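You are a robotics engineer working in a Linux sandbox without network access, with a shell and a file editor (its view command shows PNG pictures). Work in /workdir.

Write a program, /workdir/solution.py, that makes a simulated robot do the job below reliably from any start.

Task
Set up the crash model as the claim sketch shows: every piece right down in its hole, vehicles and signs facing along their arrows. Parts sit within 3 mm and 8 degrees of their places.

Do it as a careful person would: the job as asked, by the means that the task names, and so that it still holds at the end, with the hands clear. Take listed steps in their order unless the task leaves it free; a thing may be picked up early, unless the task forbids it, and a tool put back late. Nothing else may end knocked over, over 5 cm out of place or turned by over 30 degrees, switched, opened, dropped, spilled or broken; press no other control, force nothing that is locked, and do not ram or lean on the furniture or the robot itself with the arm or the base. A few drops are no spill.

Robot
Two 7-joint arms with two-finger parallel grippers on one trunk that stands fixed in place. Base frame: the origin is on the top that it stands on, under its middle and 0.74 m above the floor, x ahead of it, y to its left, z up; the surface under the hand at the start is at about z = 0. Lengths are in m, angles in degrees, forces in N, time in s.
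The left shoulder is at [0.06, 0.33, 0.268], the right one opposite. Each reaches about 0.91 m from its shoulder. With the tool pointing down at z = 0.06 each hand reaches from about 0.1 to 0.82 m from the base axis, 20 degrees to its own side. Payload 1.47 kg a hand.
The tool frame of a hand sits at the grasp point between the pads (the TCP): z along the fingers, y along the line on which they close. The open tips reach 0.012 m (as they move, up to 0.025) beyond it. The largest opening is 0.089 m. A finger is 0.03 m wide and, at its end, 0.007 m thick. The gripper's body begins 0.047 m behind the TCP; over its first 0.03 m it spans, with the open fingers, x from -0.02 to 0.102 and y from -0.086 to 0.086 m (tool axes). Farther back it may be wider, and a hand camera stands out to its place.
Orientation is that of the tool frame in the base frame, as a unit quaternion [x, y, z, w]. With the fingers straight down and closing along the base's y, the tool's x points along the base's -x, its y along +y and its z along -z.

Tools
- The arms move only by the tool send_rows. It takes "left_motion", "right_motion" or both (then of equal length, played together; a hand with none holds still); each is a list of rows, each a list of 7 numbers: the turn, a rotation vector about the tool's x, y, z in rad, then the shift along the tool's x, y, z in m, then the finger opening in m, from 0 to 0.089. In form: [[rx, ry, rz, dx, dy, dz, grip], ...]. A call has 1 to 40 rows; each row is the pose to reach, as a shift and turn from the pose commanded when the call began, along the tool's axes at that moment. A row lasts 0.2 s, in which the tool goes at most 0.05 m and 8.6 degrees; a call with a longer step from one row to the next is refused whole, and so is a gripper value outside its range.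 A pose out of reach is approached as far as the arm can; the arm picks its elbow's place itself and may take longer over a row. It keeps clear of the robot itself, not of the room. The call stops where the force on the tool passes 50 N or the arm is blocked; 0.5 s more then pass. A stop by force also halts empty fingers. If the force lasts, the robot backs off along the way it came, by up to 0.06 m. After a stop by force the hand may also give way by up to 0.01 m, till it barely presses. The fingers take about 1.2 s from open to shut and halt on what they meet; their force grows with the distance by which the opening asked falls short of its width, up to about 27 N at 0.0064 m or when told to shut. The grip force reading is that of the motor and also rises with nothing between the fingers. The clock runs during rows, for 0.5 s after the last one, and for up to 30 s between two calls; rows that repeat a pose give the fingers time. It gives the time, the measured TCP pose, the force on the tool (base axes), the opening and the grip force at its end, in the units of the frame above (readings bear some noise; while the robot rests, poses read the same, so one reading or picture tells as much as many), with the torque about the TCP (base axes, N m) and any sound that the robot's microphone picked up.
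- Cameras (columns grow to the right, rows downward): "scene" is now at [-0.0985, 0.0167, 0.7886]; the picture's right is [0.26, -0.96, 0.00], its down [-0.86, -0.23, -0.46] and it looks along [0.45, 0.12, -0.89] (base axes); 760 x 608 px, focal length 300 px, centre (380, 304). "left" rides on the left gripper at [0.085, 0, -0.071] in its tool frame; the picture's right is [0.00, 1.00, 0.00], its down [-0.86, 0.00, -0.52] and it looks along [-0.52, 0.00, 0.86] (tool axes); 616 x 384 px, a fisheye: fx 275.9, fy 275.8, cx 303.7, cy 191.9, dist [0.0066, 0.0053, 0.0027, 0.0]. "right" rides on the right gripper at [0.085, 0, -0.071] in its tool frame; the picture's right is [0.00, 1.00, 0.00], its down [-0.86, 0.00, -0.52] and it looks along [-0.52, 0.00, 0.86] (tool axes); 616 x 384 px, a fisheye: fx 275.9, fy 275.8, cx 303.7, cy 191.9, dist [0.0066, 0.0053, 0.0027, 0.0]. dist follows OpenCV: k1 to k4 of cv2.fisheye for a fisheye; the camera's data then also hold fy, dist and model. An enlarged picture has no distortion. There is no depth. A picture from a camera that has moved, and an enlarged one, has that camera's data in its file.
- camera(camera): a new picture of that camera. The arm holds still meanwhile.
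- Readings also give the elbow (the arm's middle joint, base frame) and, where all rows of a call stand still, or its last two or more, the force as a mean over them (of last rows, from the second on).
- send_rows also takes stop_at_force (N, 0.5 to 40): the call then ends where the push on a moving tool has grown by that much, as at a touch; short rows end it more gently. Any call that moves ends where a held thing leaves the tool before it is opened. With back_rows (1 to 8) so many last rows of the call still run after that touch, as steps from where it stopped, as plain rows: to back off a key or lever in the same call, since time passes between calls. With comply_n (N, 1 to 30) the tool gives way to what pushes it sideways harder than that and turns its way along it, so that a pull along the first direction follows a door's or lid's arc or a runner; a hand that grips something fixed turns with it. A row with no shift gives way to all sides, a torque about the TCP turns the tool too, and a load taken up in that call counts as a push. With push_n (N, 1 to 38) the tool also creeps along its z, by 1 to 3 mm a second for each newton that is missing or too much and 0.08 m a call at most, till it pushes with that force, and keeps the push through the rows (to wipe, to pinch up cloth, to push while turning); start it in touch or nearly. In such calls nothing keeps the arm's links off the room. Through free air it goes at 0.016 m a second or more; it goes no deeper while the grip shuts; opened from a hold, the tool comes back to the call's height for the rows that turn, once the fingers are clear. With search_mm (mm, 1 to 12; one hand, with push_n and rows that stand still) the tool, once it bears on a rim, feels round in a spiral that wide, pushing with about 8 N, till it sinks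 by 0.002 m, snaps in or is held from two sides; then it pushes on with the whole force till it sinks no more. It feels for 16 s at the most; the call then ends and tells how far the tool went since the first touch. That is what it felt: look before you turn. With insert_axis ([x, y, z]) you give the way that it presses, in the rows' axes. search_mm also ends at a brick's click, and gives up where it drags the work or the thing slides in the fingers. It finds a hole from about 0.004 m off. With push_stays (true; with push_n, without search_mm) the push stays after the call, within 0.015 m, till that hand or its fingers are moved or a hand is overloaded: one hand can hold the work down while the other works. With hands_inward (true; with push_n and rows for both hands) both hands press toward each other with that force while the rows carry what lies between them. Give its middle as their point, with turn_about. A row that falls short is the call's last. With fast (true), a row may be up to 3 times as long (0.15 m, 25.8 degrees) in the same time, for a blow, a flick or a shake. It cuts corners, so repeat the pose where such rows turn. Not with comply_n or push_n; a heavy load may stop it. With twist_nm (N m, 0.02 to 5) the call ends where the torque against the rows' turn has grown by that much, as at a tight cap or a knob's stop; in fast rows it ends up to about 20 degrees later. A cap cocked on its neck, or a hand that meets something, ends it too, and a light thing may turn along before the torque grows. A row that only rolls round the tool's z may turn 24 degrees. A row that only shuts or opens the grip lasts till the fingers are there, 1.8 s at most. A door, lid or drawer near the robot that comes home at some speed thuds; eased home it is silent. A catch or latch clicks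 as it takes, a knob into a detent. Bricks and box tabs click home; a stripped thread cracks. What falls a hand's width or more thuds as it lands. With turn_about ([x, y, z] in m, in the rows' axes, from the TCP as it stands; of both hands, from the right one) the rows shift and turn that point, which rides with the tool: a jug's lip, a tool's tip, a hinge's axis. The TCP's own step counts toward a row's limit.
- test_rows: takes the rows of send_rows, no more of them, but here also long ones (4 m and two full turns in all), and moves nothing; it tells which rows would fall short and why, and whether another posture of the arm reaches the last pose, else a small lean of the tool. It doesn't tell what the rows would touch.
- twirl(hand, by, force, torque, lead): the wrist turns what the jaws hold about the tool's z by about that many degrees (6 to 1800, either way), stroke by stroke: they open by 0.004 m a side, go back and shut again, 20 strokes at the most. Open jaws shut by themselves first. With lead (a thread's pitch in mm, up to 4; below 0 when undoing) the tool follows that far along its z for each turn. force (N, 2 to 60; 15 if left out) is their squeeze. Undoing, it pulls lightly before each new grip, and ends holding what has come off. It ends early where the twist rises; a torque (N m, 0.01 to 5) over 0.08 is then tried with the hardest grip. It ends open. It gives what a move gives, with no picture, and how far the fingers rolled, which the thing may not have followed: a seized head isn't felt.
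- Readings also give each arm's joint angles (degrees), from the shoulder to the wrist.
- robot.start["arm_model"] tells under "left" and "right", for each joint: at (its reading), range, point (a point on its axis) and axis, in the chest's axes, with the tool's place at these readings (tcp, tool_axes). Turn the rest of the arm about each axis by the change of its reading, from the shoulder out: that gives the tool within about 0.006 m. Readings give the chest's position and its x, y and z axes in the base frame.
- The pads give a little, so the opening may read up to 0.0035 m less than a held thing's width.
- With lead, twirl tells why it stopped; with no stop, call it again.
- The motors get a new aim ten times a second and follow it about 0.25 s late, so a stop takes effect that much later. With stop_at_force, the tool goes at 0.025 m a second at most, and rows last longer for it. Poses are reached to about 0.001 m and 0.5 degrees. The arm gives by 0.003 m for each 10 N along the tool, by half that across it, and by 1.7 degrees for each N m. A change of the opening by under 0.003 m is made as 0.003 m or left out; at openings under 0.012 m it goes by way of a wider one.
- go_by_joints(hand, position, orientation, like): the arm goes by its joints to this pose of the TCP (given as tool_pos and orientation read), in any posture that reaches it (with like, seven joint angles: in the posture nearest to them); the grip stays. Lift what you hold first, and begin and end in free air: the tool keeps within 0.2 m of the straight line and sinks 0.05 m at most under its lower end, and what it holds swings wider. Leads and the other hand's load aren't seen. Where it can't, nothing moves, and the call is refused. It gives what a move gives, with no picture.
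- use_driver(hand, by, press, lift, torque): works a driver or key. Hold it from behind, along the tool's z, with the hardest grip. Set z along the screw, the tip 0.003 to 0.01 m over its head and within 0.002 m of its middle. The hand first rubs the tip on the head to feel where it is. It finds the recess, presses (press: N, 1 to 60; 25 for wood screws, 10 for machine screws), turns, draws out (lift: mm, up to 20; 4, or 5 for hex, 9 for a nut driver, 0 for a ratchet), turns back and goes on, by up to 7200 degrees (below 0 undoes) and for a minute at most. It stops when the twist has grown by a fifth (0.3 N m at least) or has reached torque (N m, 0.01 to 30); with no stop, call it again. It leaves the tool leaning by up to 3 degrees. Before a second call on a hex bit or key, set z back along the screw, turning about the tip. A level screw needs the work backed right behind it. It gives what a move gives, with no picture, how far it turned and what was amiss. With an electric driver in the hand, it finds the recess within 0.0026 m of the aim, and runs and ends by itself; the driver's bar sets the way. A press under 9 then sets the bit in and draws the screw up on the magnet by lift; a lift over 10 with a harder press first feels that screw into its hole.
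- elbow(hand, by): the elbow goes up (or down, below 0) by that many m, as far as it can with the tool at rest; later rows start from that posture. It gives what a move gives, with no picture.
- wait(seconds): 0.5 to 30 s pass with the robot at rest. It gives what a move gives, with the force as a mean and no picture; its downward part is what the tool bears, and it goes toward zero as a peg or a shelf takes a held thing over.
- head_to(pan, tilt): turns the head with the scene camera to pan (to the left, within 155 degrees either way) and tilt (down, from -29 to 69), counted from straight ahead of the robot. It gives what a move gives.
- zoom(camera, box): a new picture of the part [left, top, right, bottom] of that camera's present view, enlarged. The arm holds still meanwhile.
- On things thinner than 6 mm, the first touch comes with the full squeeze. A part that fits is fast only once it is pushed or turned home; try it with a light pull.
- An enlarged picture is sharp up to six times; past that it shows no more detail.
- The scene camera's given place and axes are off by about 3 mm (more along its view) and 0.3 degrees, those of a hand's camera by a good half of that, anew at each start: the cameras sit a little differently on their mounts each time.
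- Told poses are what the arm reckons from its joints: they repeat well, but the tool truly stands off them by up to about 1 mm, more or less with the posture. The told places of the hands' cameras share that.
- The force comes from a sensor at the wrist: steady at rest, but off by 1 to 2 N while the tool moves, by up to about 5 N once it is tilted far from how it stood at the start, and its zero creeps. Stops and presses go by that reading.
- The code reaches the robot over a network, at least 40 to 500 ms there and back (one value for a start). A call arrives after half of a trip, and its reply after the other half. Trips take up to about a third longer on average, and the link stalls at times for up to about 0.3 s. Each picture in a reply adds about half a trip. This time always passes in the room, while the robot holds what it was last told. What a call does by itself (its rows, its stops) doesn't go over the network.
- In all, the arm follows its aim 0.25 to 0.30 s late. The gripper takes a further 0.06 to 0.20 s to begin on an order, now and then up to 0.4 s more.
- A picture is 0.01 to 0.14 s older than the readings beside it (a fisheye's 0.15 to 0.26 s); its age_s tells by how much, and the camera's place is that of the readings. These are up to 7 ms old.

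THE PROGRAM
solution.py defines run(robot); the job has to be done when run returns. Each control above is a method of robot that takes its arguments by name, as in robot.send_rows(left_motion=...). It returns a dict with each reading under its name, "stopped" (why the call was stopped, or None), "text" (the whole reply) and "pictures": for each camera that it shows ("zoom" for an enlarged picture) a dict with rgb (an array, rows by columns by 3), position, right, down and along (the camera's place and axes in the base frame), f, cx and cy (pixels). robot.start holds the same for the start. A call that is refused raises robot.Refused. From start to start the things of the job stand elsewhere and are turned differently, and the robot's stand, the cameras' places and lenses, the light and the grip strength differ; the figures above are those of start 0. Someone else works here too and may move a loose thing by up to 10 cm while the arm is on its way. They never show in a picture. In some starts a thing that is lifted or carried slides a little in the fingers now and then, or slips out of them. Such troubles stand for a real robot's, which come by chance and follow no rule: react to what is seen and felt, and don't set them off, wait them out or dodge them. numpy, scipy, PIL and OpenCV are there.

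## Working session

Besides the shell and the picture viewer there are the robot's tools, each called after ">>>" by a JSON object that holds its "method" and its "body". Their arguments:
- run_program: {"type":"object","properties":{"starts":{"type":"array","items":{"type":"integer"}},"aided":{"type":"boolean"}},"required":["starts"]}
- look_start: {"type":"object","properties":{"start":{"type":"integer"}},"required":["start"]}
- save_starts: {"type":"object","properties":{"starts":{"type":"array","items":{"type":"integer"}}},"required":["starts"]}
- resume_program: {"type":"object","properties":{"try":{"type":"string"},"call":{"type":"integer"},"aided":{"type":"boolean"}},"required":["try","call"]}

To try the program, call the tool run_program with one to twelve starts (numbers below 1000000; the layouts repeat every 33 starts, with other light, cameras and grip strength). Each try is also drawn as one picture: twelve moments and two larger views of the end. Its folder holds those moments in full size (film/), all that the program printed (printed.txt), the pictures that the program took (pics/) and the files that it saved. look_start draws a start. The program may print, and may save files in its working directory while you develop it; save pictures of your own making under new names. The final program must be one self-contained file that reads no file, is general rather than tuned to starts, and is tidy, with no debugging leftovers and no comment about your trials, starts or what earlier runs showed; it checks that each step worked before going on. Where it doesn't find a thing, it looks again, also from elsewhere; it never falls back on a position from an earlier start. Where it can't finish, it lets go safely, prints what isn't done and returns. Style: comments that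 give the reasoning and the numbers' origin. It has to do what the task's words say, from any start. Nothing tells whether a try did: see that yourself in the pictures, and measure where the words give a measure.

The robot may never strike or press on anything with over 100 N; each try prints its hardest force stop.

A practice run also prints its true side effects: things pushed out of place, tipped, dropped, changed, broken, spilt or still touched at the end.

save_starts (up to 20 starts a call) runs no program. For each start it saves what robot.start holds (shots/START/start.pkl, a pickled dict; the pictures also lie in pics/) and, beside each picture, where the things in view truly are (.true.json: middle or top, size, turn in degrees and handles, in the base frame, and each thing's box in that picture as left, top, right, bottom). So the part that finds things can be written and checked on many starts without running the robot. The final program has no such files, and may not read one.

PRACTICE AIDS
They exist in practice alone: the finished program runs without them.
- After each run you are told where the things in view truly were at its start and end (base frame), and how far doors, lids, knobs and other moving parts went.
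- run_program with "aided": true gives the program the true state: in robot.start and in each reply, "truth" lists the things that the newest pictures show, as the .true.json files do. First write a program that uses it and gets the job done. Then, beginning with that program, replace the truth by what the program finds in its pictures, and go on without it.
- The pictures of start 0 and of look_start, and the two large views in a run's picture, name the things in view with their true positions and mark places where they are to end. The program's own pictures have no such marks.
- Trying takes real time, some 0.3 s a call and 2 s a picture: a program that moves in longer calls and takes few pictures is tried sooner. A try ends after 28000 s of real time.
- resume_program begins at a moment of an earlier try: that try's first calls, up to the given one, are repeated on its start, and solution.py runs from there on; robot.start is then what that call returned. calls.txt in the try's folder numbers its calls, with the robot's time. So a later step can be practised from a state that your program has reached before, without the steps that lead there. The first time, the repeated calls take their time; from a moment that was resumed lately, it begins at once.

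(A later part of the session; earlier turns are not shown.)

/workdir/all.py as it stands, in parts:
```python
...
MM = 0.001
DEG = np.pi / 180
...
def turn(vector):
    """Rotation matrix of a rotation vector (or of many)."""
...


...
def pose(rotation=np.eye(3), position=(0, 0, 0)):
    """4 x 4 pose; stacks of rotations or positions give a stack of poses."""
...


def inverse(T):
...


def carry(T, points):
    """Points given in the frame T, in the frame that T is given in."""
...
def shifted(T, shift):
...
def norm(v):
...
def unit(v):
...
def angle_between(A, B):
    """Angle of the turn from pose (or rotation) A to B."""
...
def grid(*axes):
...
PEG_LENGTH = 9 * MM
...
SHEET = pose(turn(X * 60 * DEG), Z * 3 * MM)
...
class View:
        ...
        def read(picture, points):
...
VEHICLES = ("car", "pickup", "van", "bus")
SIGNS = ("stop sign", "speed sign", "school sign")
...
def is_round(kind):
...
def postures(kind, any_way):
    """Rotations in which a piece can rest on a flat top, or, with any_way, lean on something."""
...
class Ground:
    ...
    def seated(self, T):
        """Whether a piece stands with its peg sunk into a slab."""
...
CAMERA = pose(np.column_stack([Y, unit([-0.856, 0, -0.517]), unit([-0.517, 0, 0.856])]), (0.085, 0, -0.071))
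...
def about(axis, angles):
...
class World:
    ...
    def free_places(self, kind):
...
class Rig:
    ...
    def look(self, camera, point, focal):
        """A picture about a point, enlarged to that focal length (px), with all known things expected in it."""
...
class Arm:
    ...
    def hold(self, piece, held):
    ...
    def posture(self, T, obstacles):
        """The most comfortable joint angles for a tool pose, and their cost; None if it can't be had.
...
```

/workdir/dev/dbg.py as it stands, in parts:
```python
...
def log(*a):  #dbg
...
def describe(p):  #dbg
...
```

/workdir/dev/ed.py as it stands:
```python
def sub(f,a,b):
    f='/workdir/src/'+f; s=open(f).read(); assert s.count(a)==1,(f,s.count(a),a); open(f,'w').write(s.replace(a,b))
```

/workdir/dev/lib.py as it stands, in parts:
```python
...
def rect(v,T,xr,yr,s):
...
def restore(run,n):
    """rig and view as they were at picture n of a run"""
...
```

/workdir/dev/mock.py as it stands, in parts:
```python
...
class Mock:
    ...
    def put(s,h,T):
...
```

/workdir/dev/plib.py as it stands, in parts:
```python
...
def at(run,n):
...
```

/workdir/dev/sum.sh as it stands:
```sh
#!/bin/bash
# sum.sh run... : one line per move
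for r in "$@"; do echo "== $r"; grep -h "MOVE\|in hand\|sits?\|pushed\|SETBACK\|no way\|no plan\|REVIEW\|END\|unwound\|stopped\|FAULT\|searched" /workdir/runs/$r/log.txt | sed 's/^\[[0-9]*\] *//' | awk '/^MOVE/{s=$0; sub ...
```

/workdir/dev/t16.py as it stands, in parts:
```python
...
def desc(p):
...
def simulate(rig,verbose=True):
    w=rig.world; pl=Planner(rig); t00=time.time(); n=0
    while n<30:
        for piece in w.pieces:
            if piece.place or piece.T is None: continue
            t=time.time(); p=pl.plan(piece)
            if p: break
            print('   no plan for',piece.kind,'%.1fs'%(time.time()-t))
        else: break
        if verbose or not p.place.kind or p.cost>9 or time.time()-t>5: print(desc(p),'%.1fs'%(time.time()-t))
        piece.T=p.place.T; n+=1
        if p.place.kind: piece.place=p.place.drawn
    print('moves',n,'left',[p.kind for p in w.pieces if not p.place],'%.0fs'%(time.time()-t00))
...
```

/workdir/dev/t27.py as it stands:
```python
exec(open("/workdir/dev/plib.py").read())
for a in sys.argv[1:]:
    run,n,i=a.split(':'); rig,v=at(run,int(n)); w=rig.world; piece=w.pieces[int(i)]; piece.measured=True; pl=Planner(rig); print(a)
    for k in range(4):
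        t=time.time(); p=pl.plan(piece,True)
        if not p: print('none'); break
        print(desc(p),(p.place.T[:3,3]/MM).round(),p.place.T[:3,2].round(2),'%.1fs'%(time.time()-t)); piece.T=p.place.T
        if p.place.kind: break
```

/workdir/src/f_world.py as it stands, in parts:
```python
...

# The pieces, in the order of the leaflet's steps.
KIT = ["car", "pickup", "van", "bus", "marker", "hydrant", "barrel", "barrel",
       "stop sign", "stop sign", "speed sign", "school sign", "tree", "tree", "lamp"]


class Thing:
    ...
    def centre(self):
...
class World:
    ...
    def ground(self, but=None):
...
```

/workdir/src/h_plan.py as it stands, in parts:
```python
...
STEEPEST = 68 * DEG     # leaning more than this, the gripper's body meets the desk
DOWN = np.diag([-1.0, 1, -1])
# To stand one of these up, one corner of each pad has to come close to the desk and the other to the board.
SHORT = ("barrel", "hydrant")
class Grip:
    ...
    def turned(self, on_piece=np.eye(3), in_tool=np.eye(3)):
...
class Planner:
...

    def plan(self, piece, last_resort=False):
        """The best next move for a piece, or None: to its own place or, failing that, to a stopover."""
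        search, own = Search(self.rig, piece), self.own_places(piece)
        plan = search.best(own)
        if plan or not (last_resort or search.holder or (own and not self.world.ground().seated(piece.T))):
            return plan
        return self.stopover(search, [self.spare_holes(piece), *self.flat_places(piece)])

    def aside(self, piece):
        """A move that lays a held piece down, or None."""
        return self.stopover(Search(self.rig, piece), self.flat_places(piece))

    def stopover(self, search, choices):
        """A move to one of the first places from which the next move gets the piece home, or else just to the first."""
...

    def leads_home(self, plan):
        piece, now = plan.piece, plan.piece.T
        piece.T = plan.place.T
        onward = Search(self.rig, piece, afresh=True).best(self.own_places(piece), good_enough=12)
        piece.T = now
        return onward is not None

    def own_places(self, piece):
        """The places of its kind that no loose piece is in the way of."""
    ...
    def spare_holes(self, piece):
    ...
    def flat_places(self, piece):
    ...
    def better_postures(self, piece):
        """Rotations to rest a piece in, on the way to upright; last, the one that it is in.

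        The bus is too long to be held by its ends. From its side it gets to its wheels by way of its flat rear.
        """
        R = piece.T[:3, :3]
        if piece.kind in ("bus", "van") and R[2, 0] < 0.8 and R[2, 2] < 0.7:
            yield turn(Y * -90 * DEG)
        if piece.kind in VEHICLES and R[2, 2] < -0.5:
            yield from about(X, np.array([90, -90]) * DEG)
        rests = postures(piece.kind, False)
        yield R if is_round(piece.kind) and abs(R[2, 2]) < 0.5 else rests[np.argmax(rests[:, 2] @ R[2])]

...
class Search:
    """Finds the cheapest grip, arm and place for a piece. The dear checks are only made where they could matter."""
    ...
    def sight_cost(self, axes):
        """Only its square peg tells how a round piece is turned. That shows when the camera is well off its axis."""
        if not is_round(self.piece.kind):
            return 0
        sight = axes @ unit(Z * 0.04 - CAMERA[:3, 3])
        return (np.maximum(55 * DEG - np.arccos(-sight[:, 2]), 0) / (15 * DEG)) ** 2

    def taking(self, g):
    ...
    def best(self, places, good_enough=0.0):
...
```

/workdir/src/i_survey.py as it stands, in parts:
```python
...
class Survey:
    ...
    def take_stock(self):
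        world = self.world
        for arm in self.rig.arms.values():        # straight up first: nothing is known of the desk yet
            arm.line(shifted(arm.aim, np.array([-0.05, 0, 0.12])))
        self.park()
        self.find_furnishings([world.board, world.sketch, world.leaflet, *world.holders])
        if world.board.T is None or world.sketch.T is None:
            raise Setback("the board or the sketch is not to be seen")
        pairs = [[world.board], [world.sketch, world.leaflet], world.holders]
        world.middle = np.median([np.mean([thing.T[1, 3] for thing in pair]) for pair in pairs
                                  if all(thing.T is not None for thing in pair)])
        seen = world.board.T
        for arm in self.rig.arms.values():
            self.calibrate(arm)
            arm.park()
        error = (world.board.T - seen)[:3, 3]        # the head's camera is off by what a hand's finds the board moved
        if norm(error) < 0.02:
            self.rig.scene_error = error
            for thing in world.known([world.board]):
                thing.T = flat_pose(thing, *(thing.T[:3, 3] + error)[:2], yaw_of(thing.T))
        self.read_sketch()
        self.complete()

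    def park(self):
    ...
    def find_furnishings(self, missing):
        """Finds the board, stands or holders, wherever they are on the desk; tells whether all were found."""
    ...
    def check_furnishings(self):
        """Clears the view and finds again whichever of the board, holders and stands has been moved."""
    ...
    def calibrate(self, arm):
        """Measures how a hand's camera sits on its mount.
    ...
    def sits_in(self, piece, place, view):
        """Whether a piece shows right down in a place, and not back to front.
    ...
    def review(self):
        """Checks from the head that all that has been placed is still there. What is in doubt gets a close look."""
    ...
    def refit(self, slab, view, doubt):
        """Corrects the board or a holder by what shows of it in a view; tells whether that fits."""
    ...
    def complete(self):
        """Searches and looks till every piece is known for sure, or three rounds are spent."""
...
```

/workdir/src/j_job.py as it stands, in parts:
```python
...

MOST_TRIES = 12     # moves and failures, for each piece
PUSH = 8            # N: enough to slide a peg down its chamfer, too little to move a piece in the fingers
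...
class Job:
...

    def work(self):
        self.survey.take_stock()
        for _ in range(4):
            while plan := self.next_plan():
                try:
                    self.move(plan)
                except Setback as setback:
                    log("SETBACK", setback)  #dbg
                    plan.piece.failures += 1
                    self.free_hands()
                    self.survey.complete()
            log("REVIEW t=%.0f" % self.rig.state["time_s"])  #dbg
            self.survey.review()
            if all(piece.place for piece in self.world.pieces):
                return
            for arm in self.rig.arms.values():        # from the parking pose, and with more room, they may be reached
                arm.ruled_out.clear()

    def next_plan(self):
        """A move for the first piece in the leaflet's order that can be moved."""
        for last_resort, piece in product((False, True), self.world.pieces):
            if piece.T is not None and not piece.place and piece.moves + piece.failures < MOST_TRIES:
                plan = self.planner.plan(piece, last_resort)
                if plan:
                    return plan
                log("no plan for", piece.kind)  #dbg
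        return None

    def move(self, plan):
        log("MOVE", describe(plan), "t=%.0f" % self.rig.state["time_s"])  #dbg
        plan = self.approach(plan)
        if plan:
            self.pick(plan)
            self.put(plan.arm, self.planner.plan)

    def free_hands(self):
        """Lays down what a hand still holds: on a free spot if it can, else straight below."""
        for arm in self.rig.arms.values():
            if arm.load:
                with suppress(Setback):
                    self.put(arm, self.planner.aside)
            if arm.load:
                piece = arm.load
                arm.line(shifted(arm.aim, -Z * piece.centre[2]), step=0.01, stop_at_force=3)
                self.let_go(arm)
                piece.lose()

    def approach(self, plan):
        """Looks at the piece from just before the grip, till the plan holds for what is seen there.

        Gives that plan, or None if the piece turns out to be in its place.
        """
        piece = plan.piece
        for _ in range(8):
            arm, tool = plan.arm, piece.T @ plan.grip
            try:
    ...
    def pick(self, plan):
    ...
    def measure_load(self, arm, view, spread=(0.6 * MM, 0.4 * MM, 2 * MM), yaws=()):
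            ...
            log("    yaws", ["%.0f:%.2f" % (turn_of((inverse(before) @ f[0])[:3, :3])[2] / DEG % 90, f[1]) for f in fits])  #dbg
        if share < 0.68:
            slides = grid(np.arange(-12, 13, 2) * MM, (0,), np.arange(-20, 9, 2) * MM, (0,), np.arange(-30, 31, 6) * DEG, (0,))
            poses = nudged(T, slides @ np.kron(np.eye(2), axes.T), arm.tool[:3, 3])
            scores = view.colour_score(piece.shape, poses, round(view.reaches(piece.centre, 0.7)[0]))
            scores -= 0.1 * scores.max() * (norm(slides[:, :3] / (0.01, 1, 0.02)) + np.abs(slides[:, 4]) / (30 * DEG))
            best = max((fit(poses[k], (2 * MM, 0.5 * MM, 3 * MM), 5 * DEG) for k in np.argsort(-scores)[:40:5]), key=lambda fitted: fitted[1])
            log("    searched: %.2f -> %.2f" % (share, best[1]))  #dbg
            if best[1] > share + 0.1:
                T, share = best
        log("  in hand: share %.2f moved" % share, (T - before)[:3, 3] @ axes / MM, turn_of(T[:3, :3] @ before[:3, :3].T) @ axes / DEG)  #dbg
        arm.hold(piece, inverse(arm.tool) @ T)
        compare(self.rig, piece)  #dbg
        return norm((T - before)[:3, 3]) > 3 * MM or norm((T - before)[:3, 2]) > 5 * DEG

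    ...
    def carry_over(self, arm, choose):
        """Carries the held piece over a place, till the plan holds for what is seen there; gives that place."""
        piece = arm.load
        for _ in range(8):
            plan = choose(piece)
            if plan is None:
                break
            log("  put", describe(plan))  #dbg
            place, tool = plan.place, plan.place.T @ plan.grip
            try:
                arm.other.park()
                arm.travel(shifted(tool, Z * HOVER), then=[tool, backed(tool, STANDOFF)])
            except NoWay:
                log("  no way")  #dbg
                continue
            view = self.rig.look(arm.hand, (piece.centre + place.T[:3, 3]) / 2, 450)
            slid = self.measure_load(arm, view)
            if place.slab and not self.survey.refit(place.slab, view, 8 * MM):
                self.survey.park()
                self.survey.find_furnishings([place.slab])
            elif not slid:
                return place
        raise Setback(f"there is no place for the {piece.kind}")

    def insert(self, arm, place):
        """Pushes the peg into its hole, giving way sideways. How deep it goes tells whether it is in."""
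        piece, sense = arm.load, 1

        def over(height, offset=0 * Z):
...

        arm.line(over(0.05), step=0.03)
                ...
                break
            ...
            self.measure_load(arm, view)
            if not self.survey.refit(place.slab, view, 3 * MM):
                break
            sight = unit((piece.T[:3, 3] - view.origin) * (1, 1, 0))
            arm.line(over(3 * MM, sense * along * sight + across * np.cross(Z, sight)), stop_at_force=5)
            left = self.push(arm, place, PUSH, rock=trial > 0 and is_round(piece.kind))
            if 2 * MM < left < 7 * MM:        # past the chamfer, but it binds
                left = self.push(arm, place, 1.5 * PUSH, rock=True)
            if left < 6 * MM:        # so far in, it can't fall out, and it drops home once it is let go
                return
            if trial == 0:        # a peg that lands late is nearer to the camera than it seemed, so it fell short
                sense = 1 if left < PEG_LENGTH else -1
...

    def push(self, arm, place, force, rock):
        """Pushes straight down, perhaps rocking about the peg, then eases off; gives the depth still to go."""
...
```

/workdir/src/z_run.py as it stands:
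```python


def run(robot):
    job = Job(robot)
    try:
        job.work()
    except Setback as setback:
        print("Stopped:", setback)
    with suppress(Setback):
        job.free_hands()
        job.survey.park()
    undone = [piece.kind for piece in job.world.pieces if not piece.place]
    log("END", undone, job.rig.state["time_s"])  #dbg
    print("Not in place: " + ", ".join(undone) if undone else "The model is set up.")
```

```bash
cd /workdir; cat > dev/t28.py <<'EOF'
exec(open("/workdir/dev/plib.py").read())
import glob
out=[]
for r in sorted(glob.glob('runs/01[1-6]_start*')):
  run=r[5:]
  for f in sorted(glob.glob(r+'/v*.pkl'))[:45]:
    d=pickle.load(open(f,'rb'))
    T=d['things'][4][1]
    if T is None: continue
    cam=d['camera']; p=d['pic']
    pts=carry(T@SHEET,grid((-.2,.2),(0.0,.29),(0,)))
    loc=carry(inverse(cam),pts); px=loc[:,:2]/loc[:,2:]*p['f']+(p['cx'],p['cy'])
    size=np.array([760,608]) if d['name']=='scene' else np.array([616,384])
    if (loc[:,2]>0).all() and ((px>=-40)&(px<size+40)).all(): out.append((np.ptp(px,axis=0).prod(),run,int(f[-7:-4])))
out.sort(reverse=True); print(out[:5])
rig,v=restore(out[0][1],out[0][2])
im=rect(v,rig.world.leaflet.T@SHEET,(-210,210),(0,299),2.2)
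cv2.imwrite('v/m.png',np.clip(im,0,255).astype(np.uint8)[:,:,::-1])
EOF
python dev/t28.py; ls runs/00[2-7]_start0/pics | head -50 | tr '\n' ' '
```

```text
[(np.float64(49840.910569948726), '016_start22', 36), (np.float64(49840.910569948726), '016_start22', 5), (np.float64(49819.386311611954), '015_start22', 5), (np.float64(46909.22280215191), '011_start26', 3), (np.float64(44851.90620496641), '016_start6', 37)]
runs/004_start0/pics: 000_left.json 000_left.png 000_right.json 000_right.png 000_scene.json 000_scene.png 005_scene.json 005_scene.png 006_zoom.json 006_zoom.png 007_zoom.json 007_zoom.png 008_zoom.json 008_zoom.png 009_zoom.json 009_zoom.png 010_zoom.json 010_zoom.png  runs/005_start0/pics: 000_left.json 000_left.png 000_right.json 000_right.png 000_scene.json 000_scene.png 006_zoom.json 006_zoom.png 011_zoom.json 011_zoom.png 016_zoom.json 016_zoom.png 021_zoom.json 021_zoom.png 026_zoom.json 026_zoom.png 031_zoom.json 031_zoom.png 036_zoom.json 036_zoom.png 041_zoom.json 041_zoom.png 046_zoom.json 046_zoom.png 051_zoom.json 051_zoom.png  runs/006_start0/pics: 000_left.json 
```

View /workdir/v/m.png

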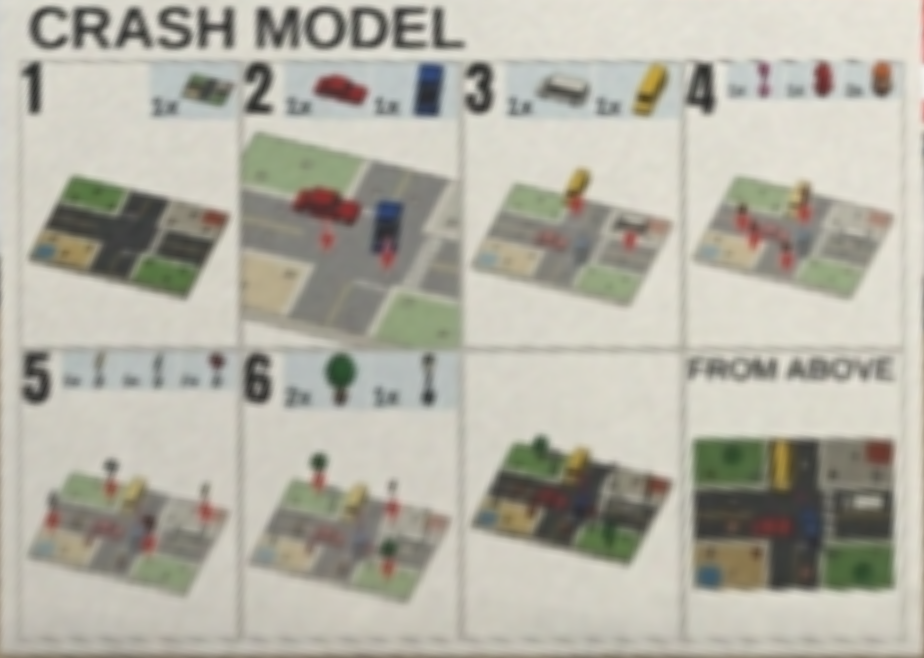

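```bash
cd /workdir; python - <<'EOF'
exec(open('/workdir/dev/ed.py').read())
f='f_world.py'
sub(f,'''# The pieces, in the order of the leaflet's steps.
KIT = ["car", "pickup", "van", "bus", "marker", "hydrant", "barrel", "barrel",
       "stop sign", "stop sign", "speed sign", "school sign", "tree", "tree", "lamp"]
''','''# The pieces, step by step as the leaflet lists them.
STEPS = [("car", "pickup"), ("van", "bus"), ("marker", "hydrant", "barrel", "barrel"),
         ("stop sign", "stop sign", "speed sign", "school sign"), ("tree", "tree", "lamp")]
KIT = [kind for step in STEPS for kind in step]
''')
f='h_plan.py'
sub(f,'''    def plan(self, piece, last_resort=False):
        """The best next move for a piece, or None: to its own place or, failing that, to a stopover."""
        search, own = Search(self.rig, piece), self.own_places(piece)
        plan = search.best(own)
        if plan or not (last_resort or search.holder or (own and not self.world.ground().seated(piece.T))):
            return plan
        return self.stopover(search, [self.spare_holes(piece), *self.flat_places(piece)])

    def aside(self, piece):
        """A move that lays a held piece down, or None."""
        return self.stopover(Search(self.rig, piece), self.flat_places(piece))
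''','''    # Each of the next four gives the best move of its sort for a piece, or None.

    def home(self, piece):
        """To its own place, in one move or by way of a stopover from which the next move gets it there."""
        search, own = Search(self.rig, piece), self.own_places(piece)
        plan = search.best(own)
        if plan is None and (own or search.holder):
            return self.stopover(search, [self.spare_holes(piece), *self.flat_places(piece)], anyhow=search.holder)
        return plan

    def onward(self, piece):
        """Home or, failing that, to where it has more room and a better posture."""
        return self.home(piece) or self.away(piece, spots=piece.centre[None], room=0)

    def away(self, piece, spots, room=ELBOW_ROOM):
        """To a spare hole or to level ground, clear of some spots."""
        choices = [[place for place in places if norm(place.T[:3, 3] - spots).min() > room]
                   for places in (self.spare_holes(piece), *self.flat_places(piece))]
        return self.stopover(Search(self.rig, piece), choices)

    def down(self, piece):
        """To level ground."""
        return self.stopover(Search(self.rig, piece), self.flat_places(piece))
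''')
EOF
grep -n "last_resort\|aside" src/*.py dev/*.py | cut -c1-170
```

```text
src/j_job.py:39:        for last_resort, piece in product((False, True), self.world.pieces):
src/j_job.py:41:                plan = self.planner.plan(piece, last_resort)
src/j_job.py:59:                    self.put(arm, self.planner.aside)
src/j_job.py:89:            plan = self.planner.plan(piece, last_resort=True)
```

```bash
cd /workdir; python - <<'EOF'
exec(open('/workdir/dev/ed.py').read())
f='h_plan.py'
s=open('src/'+f).read()
a=s.index('    # Each of the next four'); b=s.index('    def leads_home')
s=s[:a]+'''    def home(self, piece, anyhow=False):
        """The best move of a piece to its own place or to a stopover on the way there, or None.

        Three stopovers get any piece upright. More are only made where they lead home, or `anyhow`.
        """
        search, own = Search(self.rig, piece), self.own_places(piece)
        plan, anyhow = search.best(own), anyhow or search.holder
        if plan or not (own or anyhow):
            return plan
        return self.stopover(search, [self.spare_holes(piece), *self.flat_places(piece)], anyhow or piece.moves < 3)

    def away(self, piece, spots):
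        """A move that gets a piece clear of some spots, or None."""
        choices = [[place for place in places if norm(place.T[:3, 3] - spots).min() > ELBOW_ROOM]
                   for places in (self.spare_holes(piece), *self.flat_places(piece))]
        return self.stopover(Search(self.rig, piece), choices)

    def down(self, piece):
        """A move that lays a held piece down, or None."""
        return self.stopover(Search(self.rig, piece), self.flat_places(piece))

    def stopover(self, search, choices, anyhow=True):
        """A move to one of the first places from which the next move gets the piece home, or `anyhow` just to the first."""
        first = None
        for places in choices:
            for _ in range(7):
                plan = search.best(places)
                if plan is None:
                    break
                if self.leads_home(plan):
                    return plan
                first = first or plan
                places = [place for place in places if angle_between(place.T, plan.place.T) > 20 * DEG]
        return first if anyhow else None

'''+s[b:]
open('src/'+f,'w').write(s)
sub(f,'''DOWN = np.diag([-1.0, 1, -1])
''','''ELBOW_ROOM = 0.1    # pieces nearer than this to a grip can be in the gripper's way
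DOWN = np.diag([-1.0, 1, -1])
''')
sub(f,'''        """Only its square peg tells how a round piece is turned. That shows when the camera is well off its axis."""
        if not is_round(self.piece.kind):
            return 0
        sight = axes @ unit(Z * 0.04 - CAMERA[:3, 3])
        return (np.maximum(55 * DEG - np.arccos(-sight[:, 2]), 0) / (15 * DEG)) ** 2
''','''        """The camera has to be well off the axis of a slim piece to see its peg, which tells how a round one is turned."""
        if self.piece.kind in VEHICLES:
            return 0
        sight = axes @ unit(Z * 0.04 - CAMERA[:3, 3])
        return (np.maximum((45 if self.piece.kind in SIGNS else 55) * DEG - np.arccos(-sight[:, 2]), 0) / (15 * DEG)) ** 2
''')

f='j_job.py'
s=open('src/'+f).read()
a=s.index('    def work(self)'); b=s.index('    def free_hands')
s=s[:a]+'''    def work(self):
        self.survey.take_stock()
        for _ in range(4):
            while self.move_next():
                pass
            log("REVIEW t=%.0f" % self.rig.state["time_s"])  #dbg
            with suppress(*TROUBLES):
                self.survey.review()
            if all(piece.place for piece in self.world.pieces):
                return
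            for arm in self.rig.arms.values():        # from the parking pose, and with more room, they may be reached
                arm.ruled_out.clear()

    def options(self):
        """Pieces, each with a way to plan its move, in the order of preference.

        The leaflet's steps are taken in order. Where a step's pieces are hemmed in, their neighbours are
        set aside; only if that doesn't help does a later step come first.
        """
        waiting = [piece for piece in self.world.pieces
                   if piece.T is not None and not piece.place and piece.moves + piece.failures < MOST_TRIES]
        for step in STEPS:
            due = [piece for piece in waiting if piece.kind in step]
            yield from ((piece, self.planner.home) for piece in due)
            if due:
                spots = np.array([piece.centre for piece in due]
                                 + [place.T[:3, 3] for piece in due for place in self.world.free_places(piece.kind)])
                distances = {piece: norm(piece.centre - spots).min() for piece in waiting if piece not in due}
                yield from ((piece, partial(self.planner.away, spots=spots)) for piece in sorted(distances, key=distances.get)
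                            if distances[piece] < ELBOW_ROOM and piece.moves + piece.failures < 2)
        yield from ((piece, partial(self.planner.home, anyhow=True)) for piece in waiting)

    def move_next(self):
        """Makes the first move that can be planned; tells whether there was one."""
        for piece, choose in self.options():
            try:
                plan = choose(piece)
                if plan is None:
                    log("no plan for", piece.kind)  #dbg
                    continue
                log("MOVE", describe(plan), "t=%.0f" % self.rig.state["time_s"])  #dbg
                plan = self.approach(plan, choose)
                if plan:
                    self.pick(plan)
                    self.put(plan.arm, choose)
            except TROUBLES as setback:
                log("SETBACK", repr(setback), "" if isinstance(setback, Setback) else __import__("traceback").format_exc())  #dbg
                piece.failures += 1
                self.free_hands()
                with suppress(*TROUBLES):
                    self.survey.complete()
            return True
        return False

'''+s[b:]
open('src/'+f,'w').write(s)
sub(f,'''                with suppress(Setback):
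                    self.put(arm, self.planner.aside)''','''                with suppress(*TROUBLES):
                    self.put(arm, self.planner.down)''')
sub(f,"def approach(self, plan):","def approach(self, plan, choose):")
sub(f,"plan = self.planner.plan(piece, last_resort=True)","plan = choose(piece)")
sub(f,'''MOST_TRIES = 12 ''','''TROUBLES = Setback, ValueError      # numpy raises the latter where a picture leaves nothing to fit or to choose from
MOST_TRIES = 12 ''')
sub(f,"            if best[1] > share + 0.1:","            if best[1] > max(share + 0.1, 0.75):")
sub(f,'''        piece = arm.load
        for _ in range(8):
            plan = choose(piece)
            if plan is None:
                break
            log("  put"''','''        piece, checked = arm.load, False
        for _ in range(8):
            plan = choose(piece)
            if plan is None:
                break
            log("  put"''')
sub(f,'''            if place.slab and not self.survey.refit(place.slab, view, 8 * MM):
                self.survey.park()
                self.survey.find_furnishings([place.slab])
''','''            if place.slab and not self.survey.refit(place.slab, view, 8 * MM) and not checked:
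                self.survey.check_furnishings()        # it has been moved, or glare hides its print
                checked = True
''')
sub(f,'''            if not self.survey.refit(place.slab, view, 3 * MM):
                break
''','''            if not self.survey.refit(place.slab, view, 3 * MM) and trial > 2:        # from so low, glare may hide its print
                break
''')
sub(f,'''            if 2 * MM < left < 7 * MM:        # past the chamfer, but it binds
                left = self.push(arm, place, 1.5 * PUSH, rock=True)
            if left < 6 * MM:        # so far in, it can't fall out, and it drops home once it is let go
                return
''','''            if 3.5 * MM < left < 8.3 * MM:        # the chamfer is in, but the peg binds
                left = self.push(arm, place, 1.25 * PUSH, rock=True)
            if left < -3 * MM:        # deeper than it can go: it has slid in the fingers, in the hole or beside it
                if self.survey.sits_in(piece, place, self.rig.look(arm.hand, place.T[:3, 3], 650)):
                    return
                arm.hold(piece, inverse(arm.tool) @ shifted(piece.T, Z * (PEG_LENGTH - left)))
            elif left < 6 * MM:        # so far in, it can't fall out, and it drops home once it is let go
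                return
''')
f='z_run.py'
sub(f,"    except Setback as setback:","    except TROUBLES as setback:")
sub(f,"    with suppress(Setback):","    with suppress(*TROUBLES):")
f='i_survey.py'
sub(f,'''            self.calibrate(arm)
            arm.park()''','''            with suppress(NoWay):        # piece and hole are measured in one picture, so most of that error cancels anyway
                self.calibrate(arm)
            arm.park()''')
EOF
sed -i 's/pl\.plan(piece,True)/pl.home(piece,True)/; s/pl\.plan(piece)/pl.home(piece)/' dev/t16.py dev/t27.py; cat dev/mock.py | head -120; cat dev/dbg.py dev/build.py
```

```text
"""Kinematic stand-in for the robot: mock.py WORLD_RUN [fault rate] [seed]. Logs to v/mock/log.txt"""
import sys,os,glob,pickle,time,shutil
run_name=sys.argv[1]; RATE=float(sys.argv[2]) if len(sys.argv)>2 else 0; SEED=int(sys.argv[3]) if len(sys.argv)>3 else 0
d='/workdir/runs/mock_%s_%d'%(run_name,SEED); shutil.rmtree(d,ignore_errors=True); os.makedirs(d); os.chdir(d)
exec(compile(open('/workdir/solution.py').read(),'/workdir/solution.py','exec'))
rnd=np.random.default_rng(SEED)
W=pickle.load(open('/workdir/runs/%s/world.pkl'%run_name,'rb'))
START=pickle.load(open('/workdir/shots/0/start.pkl','rb'))
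TW=World()
for t,(k,T) in zip([TW.board,*TW.holders,TW.sketch,TW.leaflet,*TW.pieces],W['things']): t.T=T
def read_sketch(view,T,board): return [Place(board,T,k) for h,T,k in W['places']]
PAL=np.array(list(COLOURS.values()),float)
def drop(p):
    g=TW.ground()
    for slab in TW.slabs():
        for H in slab.T@holes_of(slab):
            off=inverse(H)@p.T
            if norm(off[:2,3])<2.5*MM and -3*MM<off[2,3]<7*MM and off[2,2]>0.98:
                p.T=H@QUARTER_TURNS[int(np.round(yaw_of(off)/(np.pi/2)))%4]; return
    Rs=postures(p.kind,False); R=p.T[:3,:3]
    if is_round(p.kind): R=R@turn(Z*np.arctan2(-R[2,1],-R[2,0])) if abs(R[2,2])<0.99 else R
    best=Rs[np.argmax(Rs[:,2]@R[2])]; R=R@Rotation.align_vectors([R[2]],[best[2]])[0].as_matrix()
    c=p.centre; p.T=pose(R,c-R@p.shape.centre); p.T[2,3]+=0.1
    p.T=shifted(p.T,-Z*g.gap_below(p.shape)(p.T)[0])
def scatter(p,r):
    for _ in range(200):
        old=p.T; p.T=shifted(old,np.append(rnd.normal(0,r,2),0)); drop(p)
        if TW.on_desk(carry(p.T,p.shape.corners)).all() and np.ptp(TW.ground().height(carry(p.T,p.shape.corners),-3*MM))==0 and all(norm(o.centre-p.centre)>o.shape.radius+p.shape.radius for o in TW.pieces if o is not p): return
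        p.T=old; r*=1.02
for p in TW.pieces: drop(p)
class Mock:
    class Refused(Exception): pass
    def __init__(s):
        s.t=0; s.pan=15; s.q={h:np.radians(START[h+'_joint angles']) for h in SIDES}; s.T={h:forward(h,s.q[h])[0] for h in SIDES}
        s.gap={h:FULLY_OPEN for h in SIDES}; s.load={h:None for h in SIDES}
        s.start=s.reply(); s.start['pictures']=START['pictures']; s.lens=dict(START['pictures'])
    def reply(s,stopped=None):
        r=dict(time_s=s.t,stopped=stopped,text='',pictures={})
        for h in SIDES: r.update({h+'_tool_pos':s.T[h][:3,3].round(4),h+'_orientation':Rotation.from_matrix(s.T[h][:3,:3]).as_quat().round(3),h+'_joint angles':np.degrees(s.q[h]),h+'_finger_gap':s.gap[h],h+'_contact_force':[0,0,0]})
        inv={v:k for k,v in _NAMES.items()}
        r['truth']=[dict(name=inv[p.kind],centre=p.centre,yaw=yaw_of(p.T)/DEG+90*(p.kind in SIGNS),tilt=np.degrees(np.arccos(min(1,p.T[2,2])))) for p in TW.pieces]
        return r
    def ik(s,h,T,q):
        Q=arm_postures(h,T)
        if not len(Q): return None
        c=((Q-q)**2).sum(1)+0.15*(Q[:,2]**2+0.2*Q[:,4]**2); k=np.argmin(c); return Q[k]
    def poses(s,kw):
        h='left' if 'left_motion' in kw else 'right'; rows=np.array(kw[h+'_motion']); assert 1<=len(rows)<=40 and np.isfinite(rows).all()
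        return h,s.T[h]@pose(turn(rows[:,:3]),rows[:,3:6]),rows[:,6]
    def test_rows(s,**kw):
        h,P,_=s.poses(kw); bad=any(s.ik(h,T,s.q[h]) is None for T in P) or rnd.random()<RATE/2
        return dict(stopped=None,text='would fall short' if bad else 'every row is in reach',pictures={})
    def put(s,h,T):
        s.T[h]=T
        if s.load[h]: s.load[h][0].T=T@s.load[h][1]
    def send_rows(s,**kw):
        h,P,G=s.poses(kw); prev=s.T[h]
        for T in P:
            if norm((T-prev)[:3,3])>0.0501 or angle_between(T,prev)>8.61*DEG: raise s.Refused('step too long')
            prev=T
        s.t+=0.7+0.2*len(P); stopped=None
        if 'push_n' in kw:
            p=s.load[h][0]; slab=TW.slab_under(p.T[:3,3]); H=min(slab.T@holes_of(slab),key=lambda H:norm((H-p.T)[:3,3])); off=(H-p.T)[:3,3]
            s.put(h,shifted(s.T[h],off if norm(off[:2])<1.5*MM else Z*(off[2]+PEG_LENGTH)))
            r=s.reply(); s.T[h]=shifted(s.T[h],-Z*kw['push_n']*GIVE); return r
        for T,g in zip(P,G):
            q=s.ik(h,T,s.q[h])
            if q is None: stopped='blocked'; break
            s.q[h]=q; s.put(h,T)
            if s.load[h] and len(P)>5 and 'stop_at_force' not in kw and rnd.random()<RATE/len(P):
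                p=s.load[h][0]
                if rnd.random()<0.5:
                    log('FAULT drop',p.kind); s.load[h]=None; p.T=pose(Rotation.random(random_state=rnd).as_matrix(),p.T[:3,3]); scatter(p,0.03); stopped='left the tool'; s.gap[h]=0; break
                d=rnd.uniform(-1,1,3)*(5*MM,5*MM,10*DEG); log('FAULT slide',p.kind,d[:2]/MM,d[2]/DEG); s.load[h]=(p,pose(turn(Y*d[2]),(d[0],0,d[1]))@s.load[h][1])
            if s.load[h] and g>s.gap[h]+MM: p=s.load[h][0]; s.load[h]=None; drop(p)
            if not s.load[h]:
                pad=grid(np.arange(-14,15,1.),(0,),fingertip(0.02)/MM-np.arange(1,36,1.))*MM
                for p in TW.pieces:
                    if g<s.gap[h] and norm(p.centre-T[:3,3])<0.08:
                        L=inverse(p.T)@T; e=[s.gap[h]/2-p.shape.cast(carry(L,pad+k*Y*s.gap[h]/2),-k*L[:3,1])[0].min() for k in (1,-1)]
                        if np.isfinite(e).all() and sum(e)>g and sum(e)<s.gap[h]-1e-4: s.load[h]=(p,shifted(inverse(L),-Y*(e[0]-e[1])/2)); g=sum(e); break
                s.gap[h]=g
        if not s.load[h] and len(P)>8 and rnd.random()<RATE/3:
            p=min(TW.pieces,key=lambda p:norm(p.centre-s.T[h][:3,3]))
            if rnd.random()<0.25:
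                slab=rnd.choice(TW.slabs()); TW.shift(slab,shifted(slab.T,X*rnd.uniform(-0.04,0.04))); log('FAULT moved',slab.kind)
            elif not TW.ground().seated(p.T): scatter(p,0.04); log('FAULT moved',p.kind)
        return s.reply(stopped)
    def wait(s,seconds): s.t+=seconds; return s.reply()
    def go_by_joints(s,hand,position,orientation,like): s.q[hand]=np.radians(like); s.put(hand,pose(Rotation.from_quat(orientation).as_matrix(),position)); return s.reply()
    def head_to(s,pan,tilt):
        L=dict(s.lens['scene']); R=turn(Z*(pan-s.pan)*DEG); s.pan=pan
        for k in ('right','down','along'): L[k]=R@L[k]
        s.lens['scene']=L; return s.reply()
    def camera(s,camera): return dict(pictures={camera:s.lens[camera]},stopped=None)
    def zoom(s,camera,box):
        L=s.lens[camera]; C=camera_pose(L) if camera=='scene' else s.T[camera]@CAMERA
        m=(np.array(box[:2])+box[2:])/2; size=(760,608) if camera=='scene' else (616,616); f=L['f']*size[0]/(box[2]-box[0]); o=(m-(L['cx'],L['cy']))/L['f']
        if camera=='scene': c=np.array(size)/2-o*f
        else: C=C@pose(turn(np.array([-o[1],o[0],0]))); c=np.array(size)/2
        pic=dict(rgb=np.zeros((size[1],size[0],3),np.uint8),position=C[:3,3],right=C[:3,0],down=C[:3,1],along=C[:3,2],f=f,cx=c[0],cy=c[1])
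        v=View(pic,C,np.ones(3)); v.CELL=1
        depth=np.full(size[::-1],9.,np.float32); rgb=np.zeros((size[1],size[0],3))+COLOURS['desk']
        items=[(TRUNK,pose())]+[(t.shape,t.T) for t in TW.known()]+[(gripper_shape(round(s.gap[h]/MM),h!=camera),s.T[h]) for h in SIDES]
        items+=[(arm_shape(forward(h,s.q[h])[1]),pose()) for h in SIDES if h!=camera]
        for sh,T in items:
            dd,col=v.draw(sh,T); k=dd<depth; depth[k]=dd[k]; rgb[k]=PAL[col[k]]*0.9
            if any(sh is SHAPES[n] for n in SIGNS):
                ij=np.argwhere(k); P=carry(inverse(T),v.origin+v.rays(ij[:,::-1])*dd[k][:,None])
                ink=(P[:,0]>2.5*MM)&(np.abs(P[:,1])<6*MM)&(np.abs(P[:,2]-0.052)<3*MM)&(np.sin(P[:,1]*2000)>0); rgb[tuple(ij[ink].T)]=200 if sh is SHAPES['stop sign'] else 30
        pic['rgb']=np.clip(cv2.GaussianBlur(rgb,(0,0),0.7)+rnd.normal(0,1.5,rgb.shape),0,255).astype(np.uint8)
        return dict(pictures={'zoom':pic},stopped=None)
t0=time.time(); m=Mock(); run(m)
ok=sum(any(k==p.kind and norm((TW.board.T@T-p.T)[:3,3])<MM and (is_round(k) or angle_between(TW.board.T@T,p.T)<0.1) for h,T,k in W['places']) for p in TW.pieces)
print('truly placed',ok,'robot s',round(m.t),'real s',round(time.time()-t0))


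import pickle as _pickle, time as _time  #dbg
np.set_printoptions(precision=2, suppress=True, linewidth=170)  #dbg
_N = [0]  #dbg
def log(*a):  #dbg
    with open("log.txt", "a") as f: print("[%.0f]" % _time.process_time(), *a, file=f)  #dbg
def keep(rig, view, picture):  #dbg
    _N[0] += 1  #dbg
    w = rig.world  #dbg
    things = [(t.kind, t.T, t.measured) for t in [w.board, *w.holders, w.sketch, w.leaflet, *w.pieces]]  #dbg
    st = {k: v for k, v in rig.state.items() if k not in ("pictures", "text", "arm_model")}  #dbg
    pic = dict(picture, rgb=cv2.imencode(".png", picture["rgb"])[1])  #dbg
    held = {h: (a.load.kind if a.load else None, a.held) for h, a in rig.arms.items()}  #dbg
    _pickle.dump(dict(pic=pic, camera=view.camera, name=view.name, gain=rig.gains[view.name], things=things, middle=w.middle, state=st, held=held), open("v%03d.pkl" % _N[0], "wb"))  #dbg
    log("  picture", _N[0], view.name, "t=%.0f" % rig.state["time_s"])  #dbg
_NAMES={'model car':'car','model pickup':'pickup','model van':'van','model bus':'bus','impact marker':'marker','model hydrant':'hydrant','model barrel':'barrel','stop sign':'stop sign','speed limit sign':'speed sign','school sign':'school sign','model tree':'tree','model street lamp':'lamp'}  #dbg
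def compare(rig, piece):  #dbg
    ts = [t for t in rig.state.get("truth") or [] if _NAMES.get(t["name"]) == piece.kind]  #dbg
    if ts:  #dbg
        t = min(ts, key=lambda t: norm(piece.centre - t["centre"])); m = 90 if is_round(piece.kind) else 360  #dbg
        log("      truth: err", ((piece.centre - t["centre"]) / MM).round(1), "yaw %.0f" % ((yaw_of(piece.T) / DEG + 90 * (piece.kind in SIGNS) - t["yaw"] + m / 2) % m - m / 2), "tilt %.0f/%d" % (np.arccos(min(piece.T[2, 2], 1)) / DEG, t["tilt"]), "z", t["centre"][2])  #dbg
def describe(p):  #dbg
    lean = lambda T: np.degrees(np.arccos(min(1, -T[2, 2]))) * (-1 if T[2, 0] < 0 else 1)  #dbg
    tip = carry(p.grip, Z * fingertip(p.width)) / MM  #dbg
    return '%s up %.2f %s w%.0f tip %s lean %.0f/%.0f cost %.1f -> %s' % (p.piece.kind, p.piece.T[2, 2], p.arm.hand, p.width / MM, tip.round(0), lean(p.piece.T @ p.grip), lean(p.place.T @ p.grip), p.cost, 'OWN' if p.place.kind else 'hole' if p.place.slab else 'flat %s' % p.place.T[2, :3].round(1))  #dbg
import glob,sys,re
s=''.join(open(f).read() for f in sorted(glob.glob('/workdir/src/*.py')))
if '--final' in sys.argv: s=''.join(l for l in s.splitlines(True) if not l.rstrip().endswith('#dbg'))
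else: s+=open('/workdir/dev/dbg.py').read()
compile(s,'solution.py','exec'); open('/workdir/solution.py','w').write(s); print(len(s.splitlines()),'lines')
```

```bash
cd /workdir; python dev/build.py; (timeout 560 python dev/mock.py 011_start27 0 0 > /tmp/m1.txt 2>&1 &) ; timeout 560 python dev/mock.py 011_start6 0.05 2 2>&1 | tail -5; sleep 5; cat /tmp/m1.txt | tail -5; bash dev/sum.sh mock_011_start27_0 mock_011_start6_2 | cut -c1-200
```

```text
2548 lines
The model is set up.
truly placed 15 robot s 740 real s 212
== mock_011_start27_0

car up 0.15 left w26 lean -22/60 cost 9.0 -> OWN t=84: 0.96 0.98 0.91 L0.8 C0.75
pickup up 1.00 right w24 lean -20/-20 cost 4.1 -> OWN t=119: 0.98 0.97 0.98 L-1.2 C0.94
van up -0.10 right w27 lean -41/50 cost 10.9 -> flat [1. 0. 0.] t=153: 0.92 0.93
van up 0.00 right w24 lean -40/50 cost 4.9 -> OWN t=183: 0.94 0.93 0.97 L0.5 C0.87
bus up 0.96 right w24 lean -17/-0 cost 2.3 -> OWN t=211: 0.97 0.96 0.98 L-0.1 C0.97
marker up 1.00 right w14 lean -20/-20 cost 3.2 -> OWN t=234: 0.99 0.95 0.97 L-1.0 C0.98
hydrant up -0.05 left w16 lean -32/-32 cost 10.3 -> flat [-1.  -0.  -0.1] t=255: 0.99 0.96
hydrant up -0.06 left w15 lean 64/-30 cost 11.1 -> OWN t=280: 0.97 0.96 0.97 L7.8 L7.8 0.97 L-1.2 C0.99
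barrel up 1.00 left w15 lean -15/-15 cost 3.1 -> OWN t=326: 0.97 0.95 0.96 L-1.1 C0.94
barrel up 1.00 left w15 lean -15/-15 cost 3.3 -> OWN t=352: 0.97 0.93 0.98 L-0.9 C0.95
stop sign up -1.00 left w14 lean -10/-10 cost 2.7 -> flat [-0.  0. -1.] t=376: 0.89 0.94
stop sign up -1.00 left w14 lean -9/-10 cost 1.2 -> flat [-0.  0. -1.] t=401: 0.86 0.92
== mock_011_start6_2

car up 1.00 left w24 lean -10/-10 cost 3.3 -> OWN t=101: 0.97 0.92 0.88 L-0.3 C0.79
pickup up 1.00 left w26 lean 60/60 cost 7.7 -> hole t=133: 0.92 0.94 0.90 L0.3 C0.88
pickup up 1.00 left w24 lean 0/0 cost 2.7 -> OWN t=165: 0.97 0.97 0.97 L-0.2 C0.85
van up -0.10 left w27 lean 12/11 cost 4.3 -> flat [ 0.  -1.  -0.1] t=192: 0.98 0.96
van up -0.10 left w72 lean 56/-40 cost 10.6 -> OWN t=215: 0.98 0.96 0.96 L0.0 C0.97
bus up 0.96 left w24 lean -37/-20 cost 6.0 -> OWN t=241: [no way] 0.95 0.93 0.96 L0.2 C0.97
marker up 1.00 left w14 lean -20/-20 cost 3.1 -> OWN t=270: 0.99 0.96 0.97 L0.0 C0.99
hydrant up 1.00 left w15 lean -15/-15 cost 3.8 -> OWN t=298: 0.99 0.96 0.98 L-0.1 C0.99
barrel up 1.00 left w15 lean -15/-15 cost 3.4 -> OWN t=321: 0.98 0.95 0.97 L-0.1 C0.93
barrel up 1.00 left w15 lean -35/-35 cost 5.4 -> OWN t=351: 0.99 0.98 0.98 L-0.3 C0.92
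stop sign up 1.00 left w5 lean -10/-10 cost 2.3 -> OWN t=373: 0.96 0.96 0.96 L-0.3 C0.97
stop sign up 1.00 left w5 lean -10/-10 cost 2.7 -> OWN t=400: 0.98 0.98 0.96 L-0.2 C0.95
speed sign up 1.00 left w5 lean -20/-20 cost 3.0 -> OWN t=420: 0.98 0.97 0.98 L-0.2 C0.95
tree up 1.00 left w32 lean -20/-20 cost 3.6 -> OWN t=447: 1.00 0.98 0.99 L-0.0 C1.00
tree up 1.00 left w32 lean -20/-20 cost 3.7 -> OWN t=469: 0.95 0.95 1.00 L-0.1 C1.00
lamp up 1.00 left w13 lean -10/-10 cost 3.3 -> OWN t=495: 0.93 0.92 0.93 L0.1 C0.97 [REVIEW t=523]
school sign up 1.00 right w5 lean -10/-10 cost 3.3 -> OWN t=711: 0.98 0.90 0.94 L-0.1 C0.90 [REVIEW t=735] [END [] 739.6999999999988]
```

```bash
cd /workdir; python - <<'EOF'
exec(open('/workdir/dev/ed.py').read())
f='h_plan.py'
sub(f,'''        if piece.kind in VEHICLES and R[2, 2] < -0.5:
            yield from about(X, np.array([90, -90]) * DEG)
''','''        if R[2, 2] < -0.5:        # upside down; a round piece is tipped over the line on which it is held
            across = next((arm.held[1, :3] for arm in self.rig.arms.values() if arm.load is piece and is_round(piece.kind)), Y)
            yield from about(X if piece.kind in VEHICLES else across, np.array([90, -90]) * DEG)
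''')
EOF
cat > dev/t29.py <<'EOF'
exec(open("/workdir/dev/plib.py").read())
import resource
for i,R in ((6,turn(X*np.pi)),(8,turn(X*np.pi)),(4,turn(X*np.pi)),(4,turn(X*1.57)),(14,turn(X*1.57)),(10,turn(Y*1.57)),(0,turn(X*np.pi)),(3,turn(X*np.pi))):
    rig,v=at('016_start27',111); w=rig.world; piece=w.pieces[i]; piece.measured=True; piece.place=None; pl=Planner(rig)
    w.pieces[5].T=None
    Rs=postures(piece.kind,False); R=Rs[np.argmin(angle_between(Rs,R)+9*(np.abs(Rs[:,2,2]-R[2,2])>0.5))]
    piece.T=pose(R,(0.16,-0.2,0)); piece.T=shifted(piece.T,-Z*carry(piece.T,piece.shape.corners)[:,2].min())
    for k in range(4):
        t=time.time(); p=pl.home(piece,True)
        if not p: print('none'); break
        print(desc(p),(p.place.T[:3,3]/MM).round(),p.place.T[:3,2].round(2),'%.1fs'%(time.time()-t)); piece.T=p.place.T
        if p.place.kind: break
print(resource.getrusage(0).ru_maxrss/1e3,'MB')
EOF
timeout 550 python dev/t29.py; free -m; df -h /workdir | tail -1
```

```text
barrel      up -1.00 left  w18 tip [-7.  0. 12.]        lean  -30/  60 cost 8.1 -> flat [-1.  0.  0.] [ 180. -151.    9.] [-0. -1.  0.] 3.7s
barrel      up  0.00 right w15 tip [-8.  2.  7.]        lean   56/ -35 cost 16.4 -> OWN [245.  -1.  20.] [-0.   -0.01  1.  ] 0.3s
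stop sign   up -1.00 left  w 5 tip [ 3.  0. 30.]        lean   60/ -30 cost 7.7 -> flat [1. 0. 0.] [ 280. -250.   25.] [-0. -1.  0.] 7.7s
stop sign   up  0.00 right w27 tip [ 6.  0. 40.]        lean   50/ -40 cost 10.2 -> OWN [280. -51.  19.] [-0.   -0.01  1.  ] 0.1s
marker      up -1.00 left  w14 tip [ 8. -8. 38.]        lean  -20/ -20 cost 3.6 -> flat [-0.  0. -1.] [ 160. -138.   53.] [ 0. -0. -1.] 28.7s
marker      up -1.00 left  w14 tip [ 7. -7. 41.]        lean  -10/ -10 cost 1.7 -> flat [-0.  0. -1.] [ 160. -138.   53.] [ 0.  0. -1.] 42.6s
marker      up -1.00 left  w14 tip [ 9.  2. 41.]        lean  -10/ -10 cost 1.7 -> flat [-0.  0. -1.] [ 160. -138.   53.] [ 0.  0. -1.] 40.6s
marker      up -1.00 left  w14 tip [ 2.  9. 41.]        lean  -10/ -10 cost 1.7 -> flat [-0.  0. -1.] [ 160. -138.   53.] [-0.  0. -1.] 38.2s
marker      up  0.00 left  w62 tip [ -3. -10.  22.]     lean  -30/ -30 cost 7.7 -> flat [-1.  0.  0.] [ 160. -160.    7.] [0. 1. 0.] 1.4s
marker      up  0.00 left  w14 tip [-5.  0. 36.]        lean   40/ -50 cost 9.4 -> OWN [382.   9.  20.] [-0.   -0.01  1.  ] 0.1s
lamp        up -0.00 left  w13 tip [-5.  0. 68.]        lean   40/  40 cost 10.5 -> flat [-1.  0. -0.] [ 160. -126.    7.] [-0. -1. -0.] 3.4s
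lamp        up -0.00 left  w13 tip [-1.  0. 72.]        lean   20/  20 cost 7.7 -> flat [-1.  0. -0.] [ 160. -126.    7.] [-0. -1. -0.] 4.1s
lamp        up -0.00 left  w13 tip [-1.  0. 72.]        lean   20/  20 cost 7.7 -> flat [-1.  0. -0.] [ 160. -126.    7.] [-0. -1. -0.] 4.0s
lamp        up -0.00 left  w13 tip [-1.  0. 72.]        lean   20/  20 cost 7.7 -> flat [-1.  0. -0.] [ 160. -126.    7.] [-0. -1. -0.] 4.1s
speed sign  up -0.07 left  w 5 tip [-6.  0. 14.]        lean   54/ -40 cost 11.1 -> OWN [280. 171.  21.] [-0.   -0.01  1.  ] 4.5s
car         up -1.00 left  w68 tip [ 0. -0.  8.]        lean   50/ -40 cost 8.7 -> flat [ 0. -1.  0.] [287. 142.  34.] [-1.  0.  0.] 3.1s
car         up  0.00 right w68 tip [ 0. -1.  9.]        lean   60/ -30 cost 14.7 -> OWN [328.  61.  20.] [-0.   -0.01  1.  ] 0.1s
bus         up -1.00 left  w26 tip [-12.   0.   8.]     lean   50/ -40 cost 4.2 -> flat [1. 0. 0.] [140. 130.  44.] [0. 1. 0.] 8.8s
bus         up  0.00 right w43 tip [-13.   5.  12.]     lean    0/   1 cost 3.7 -> flat [1. 0. 0.] [140. 155.  44.] [-0.   -1.    0.01] 3.5s
bus         up  0.01 left  w24 tip [-8.  0. 28.]        lean  -49/  40 cost 5.9 -> OWN [438.  43.  20.] [-0.   -0.01  1.  ] 0.2s
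213.432 MB
               total        used        free      shared  buff/cache   available
Mem:            3984         364        3532          13         322        3620
Swap:              0           0           0
/dev/vda        252G  4.5G   77G   6% /
```

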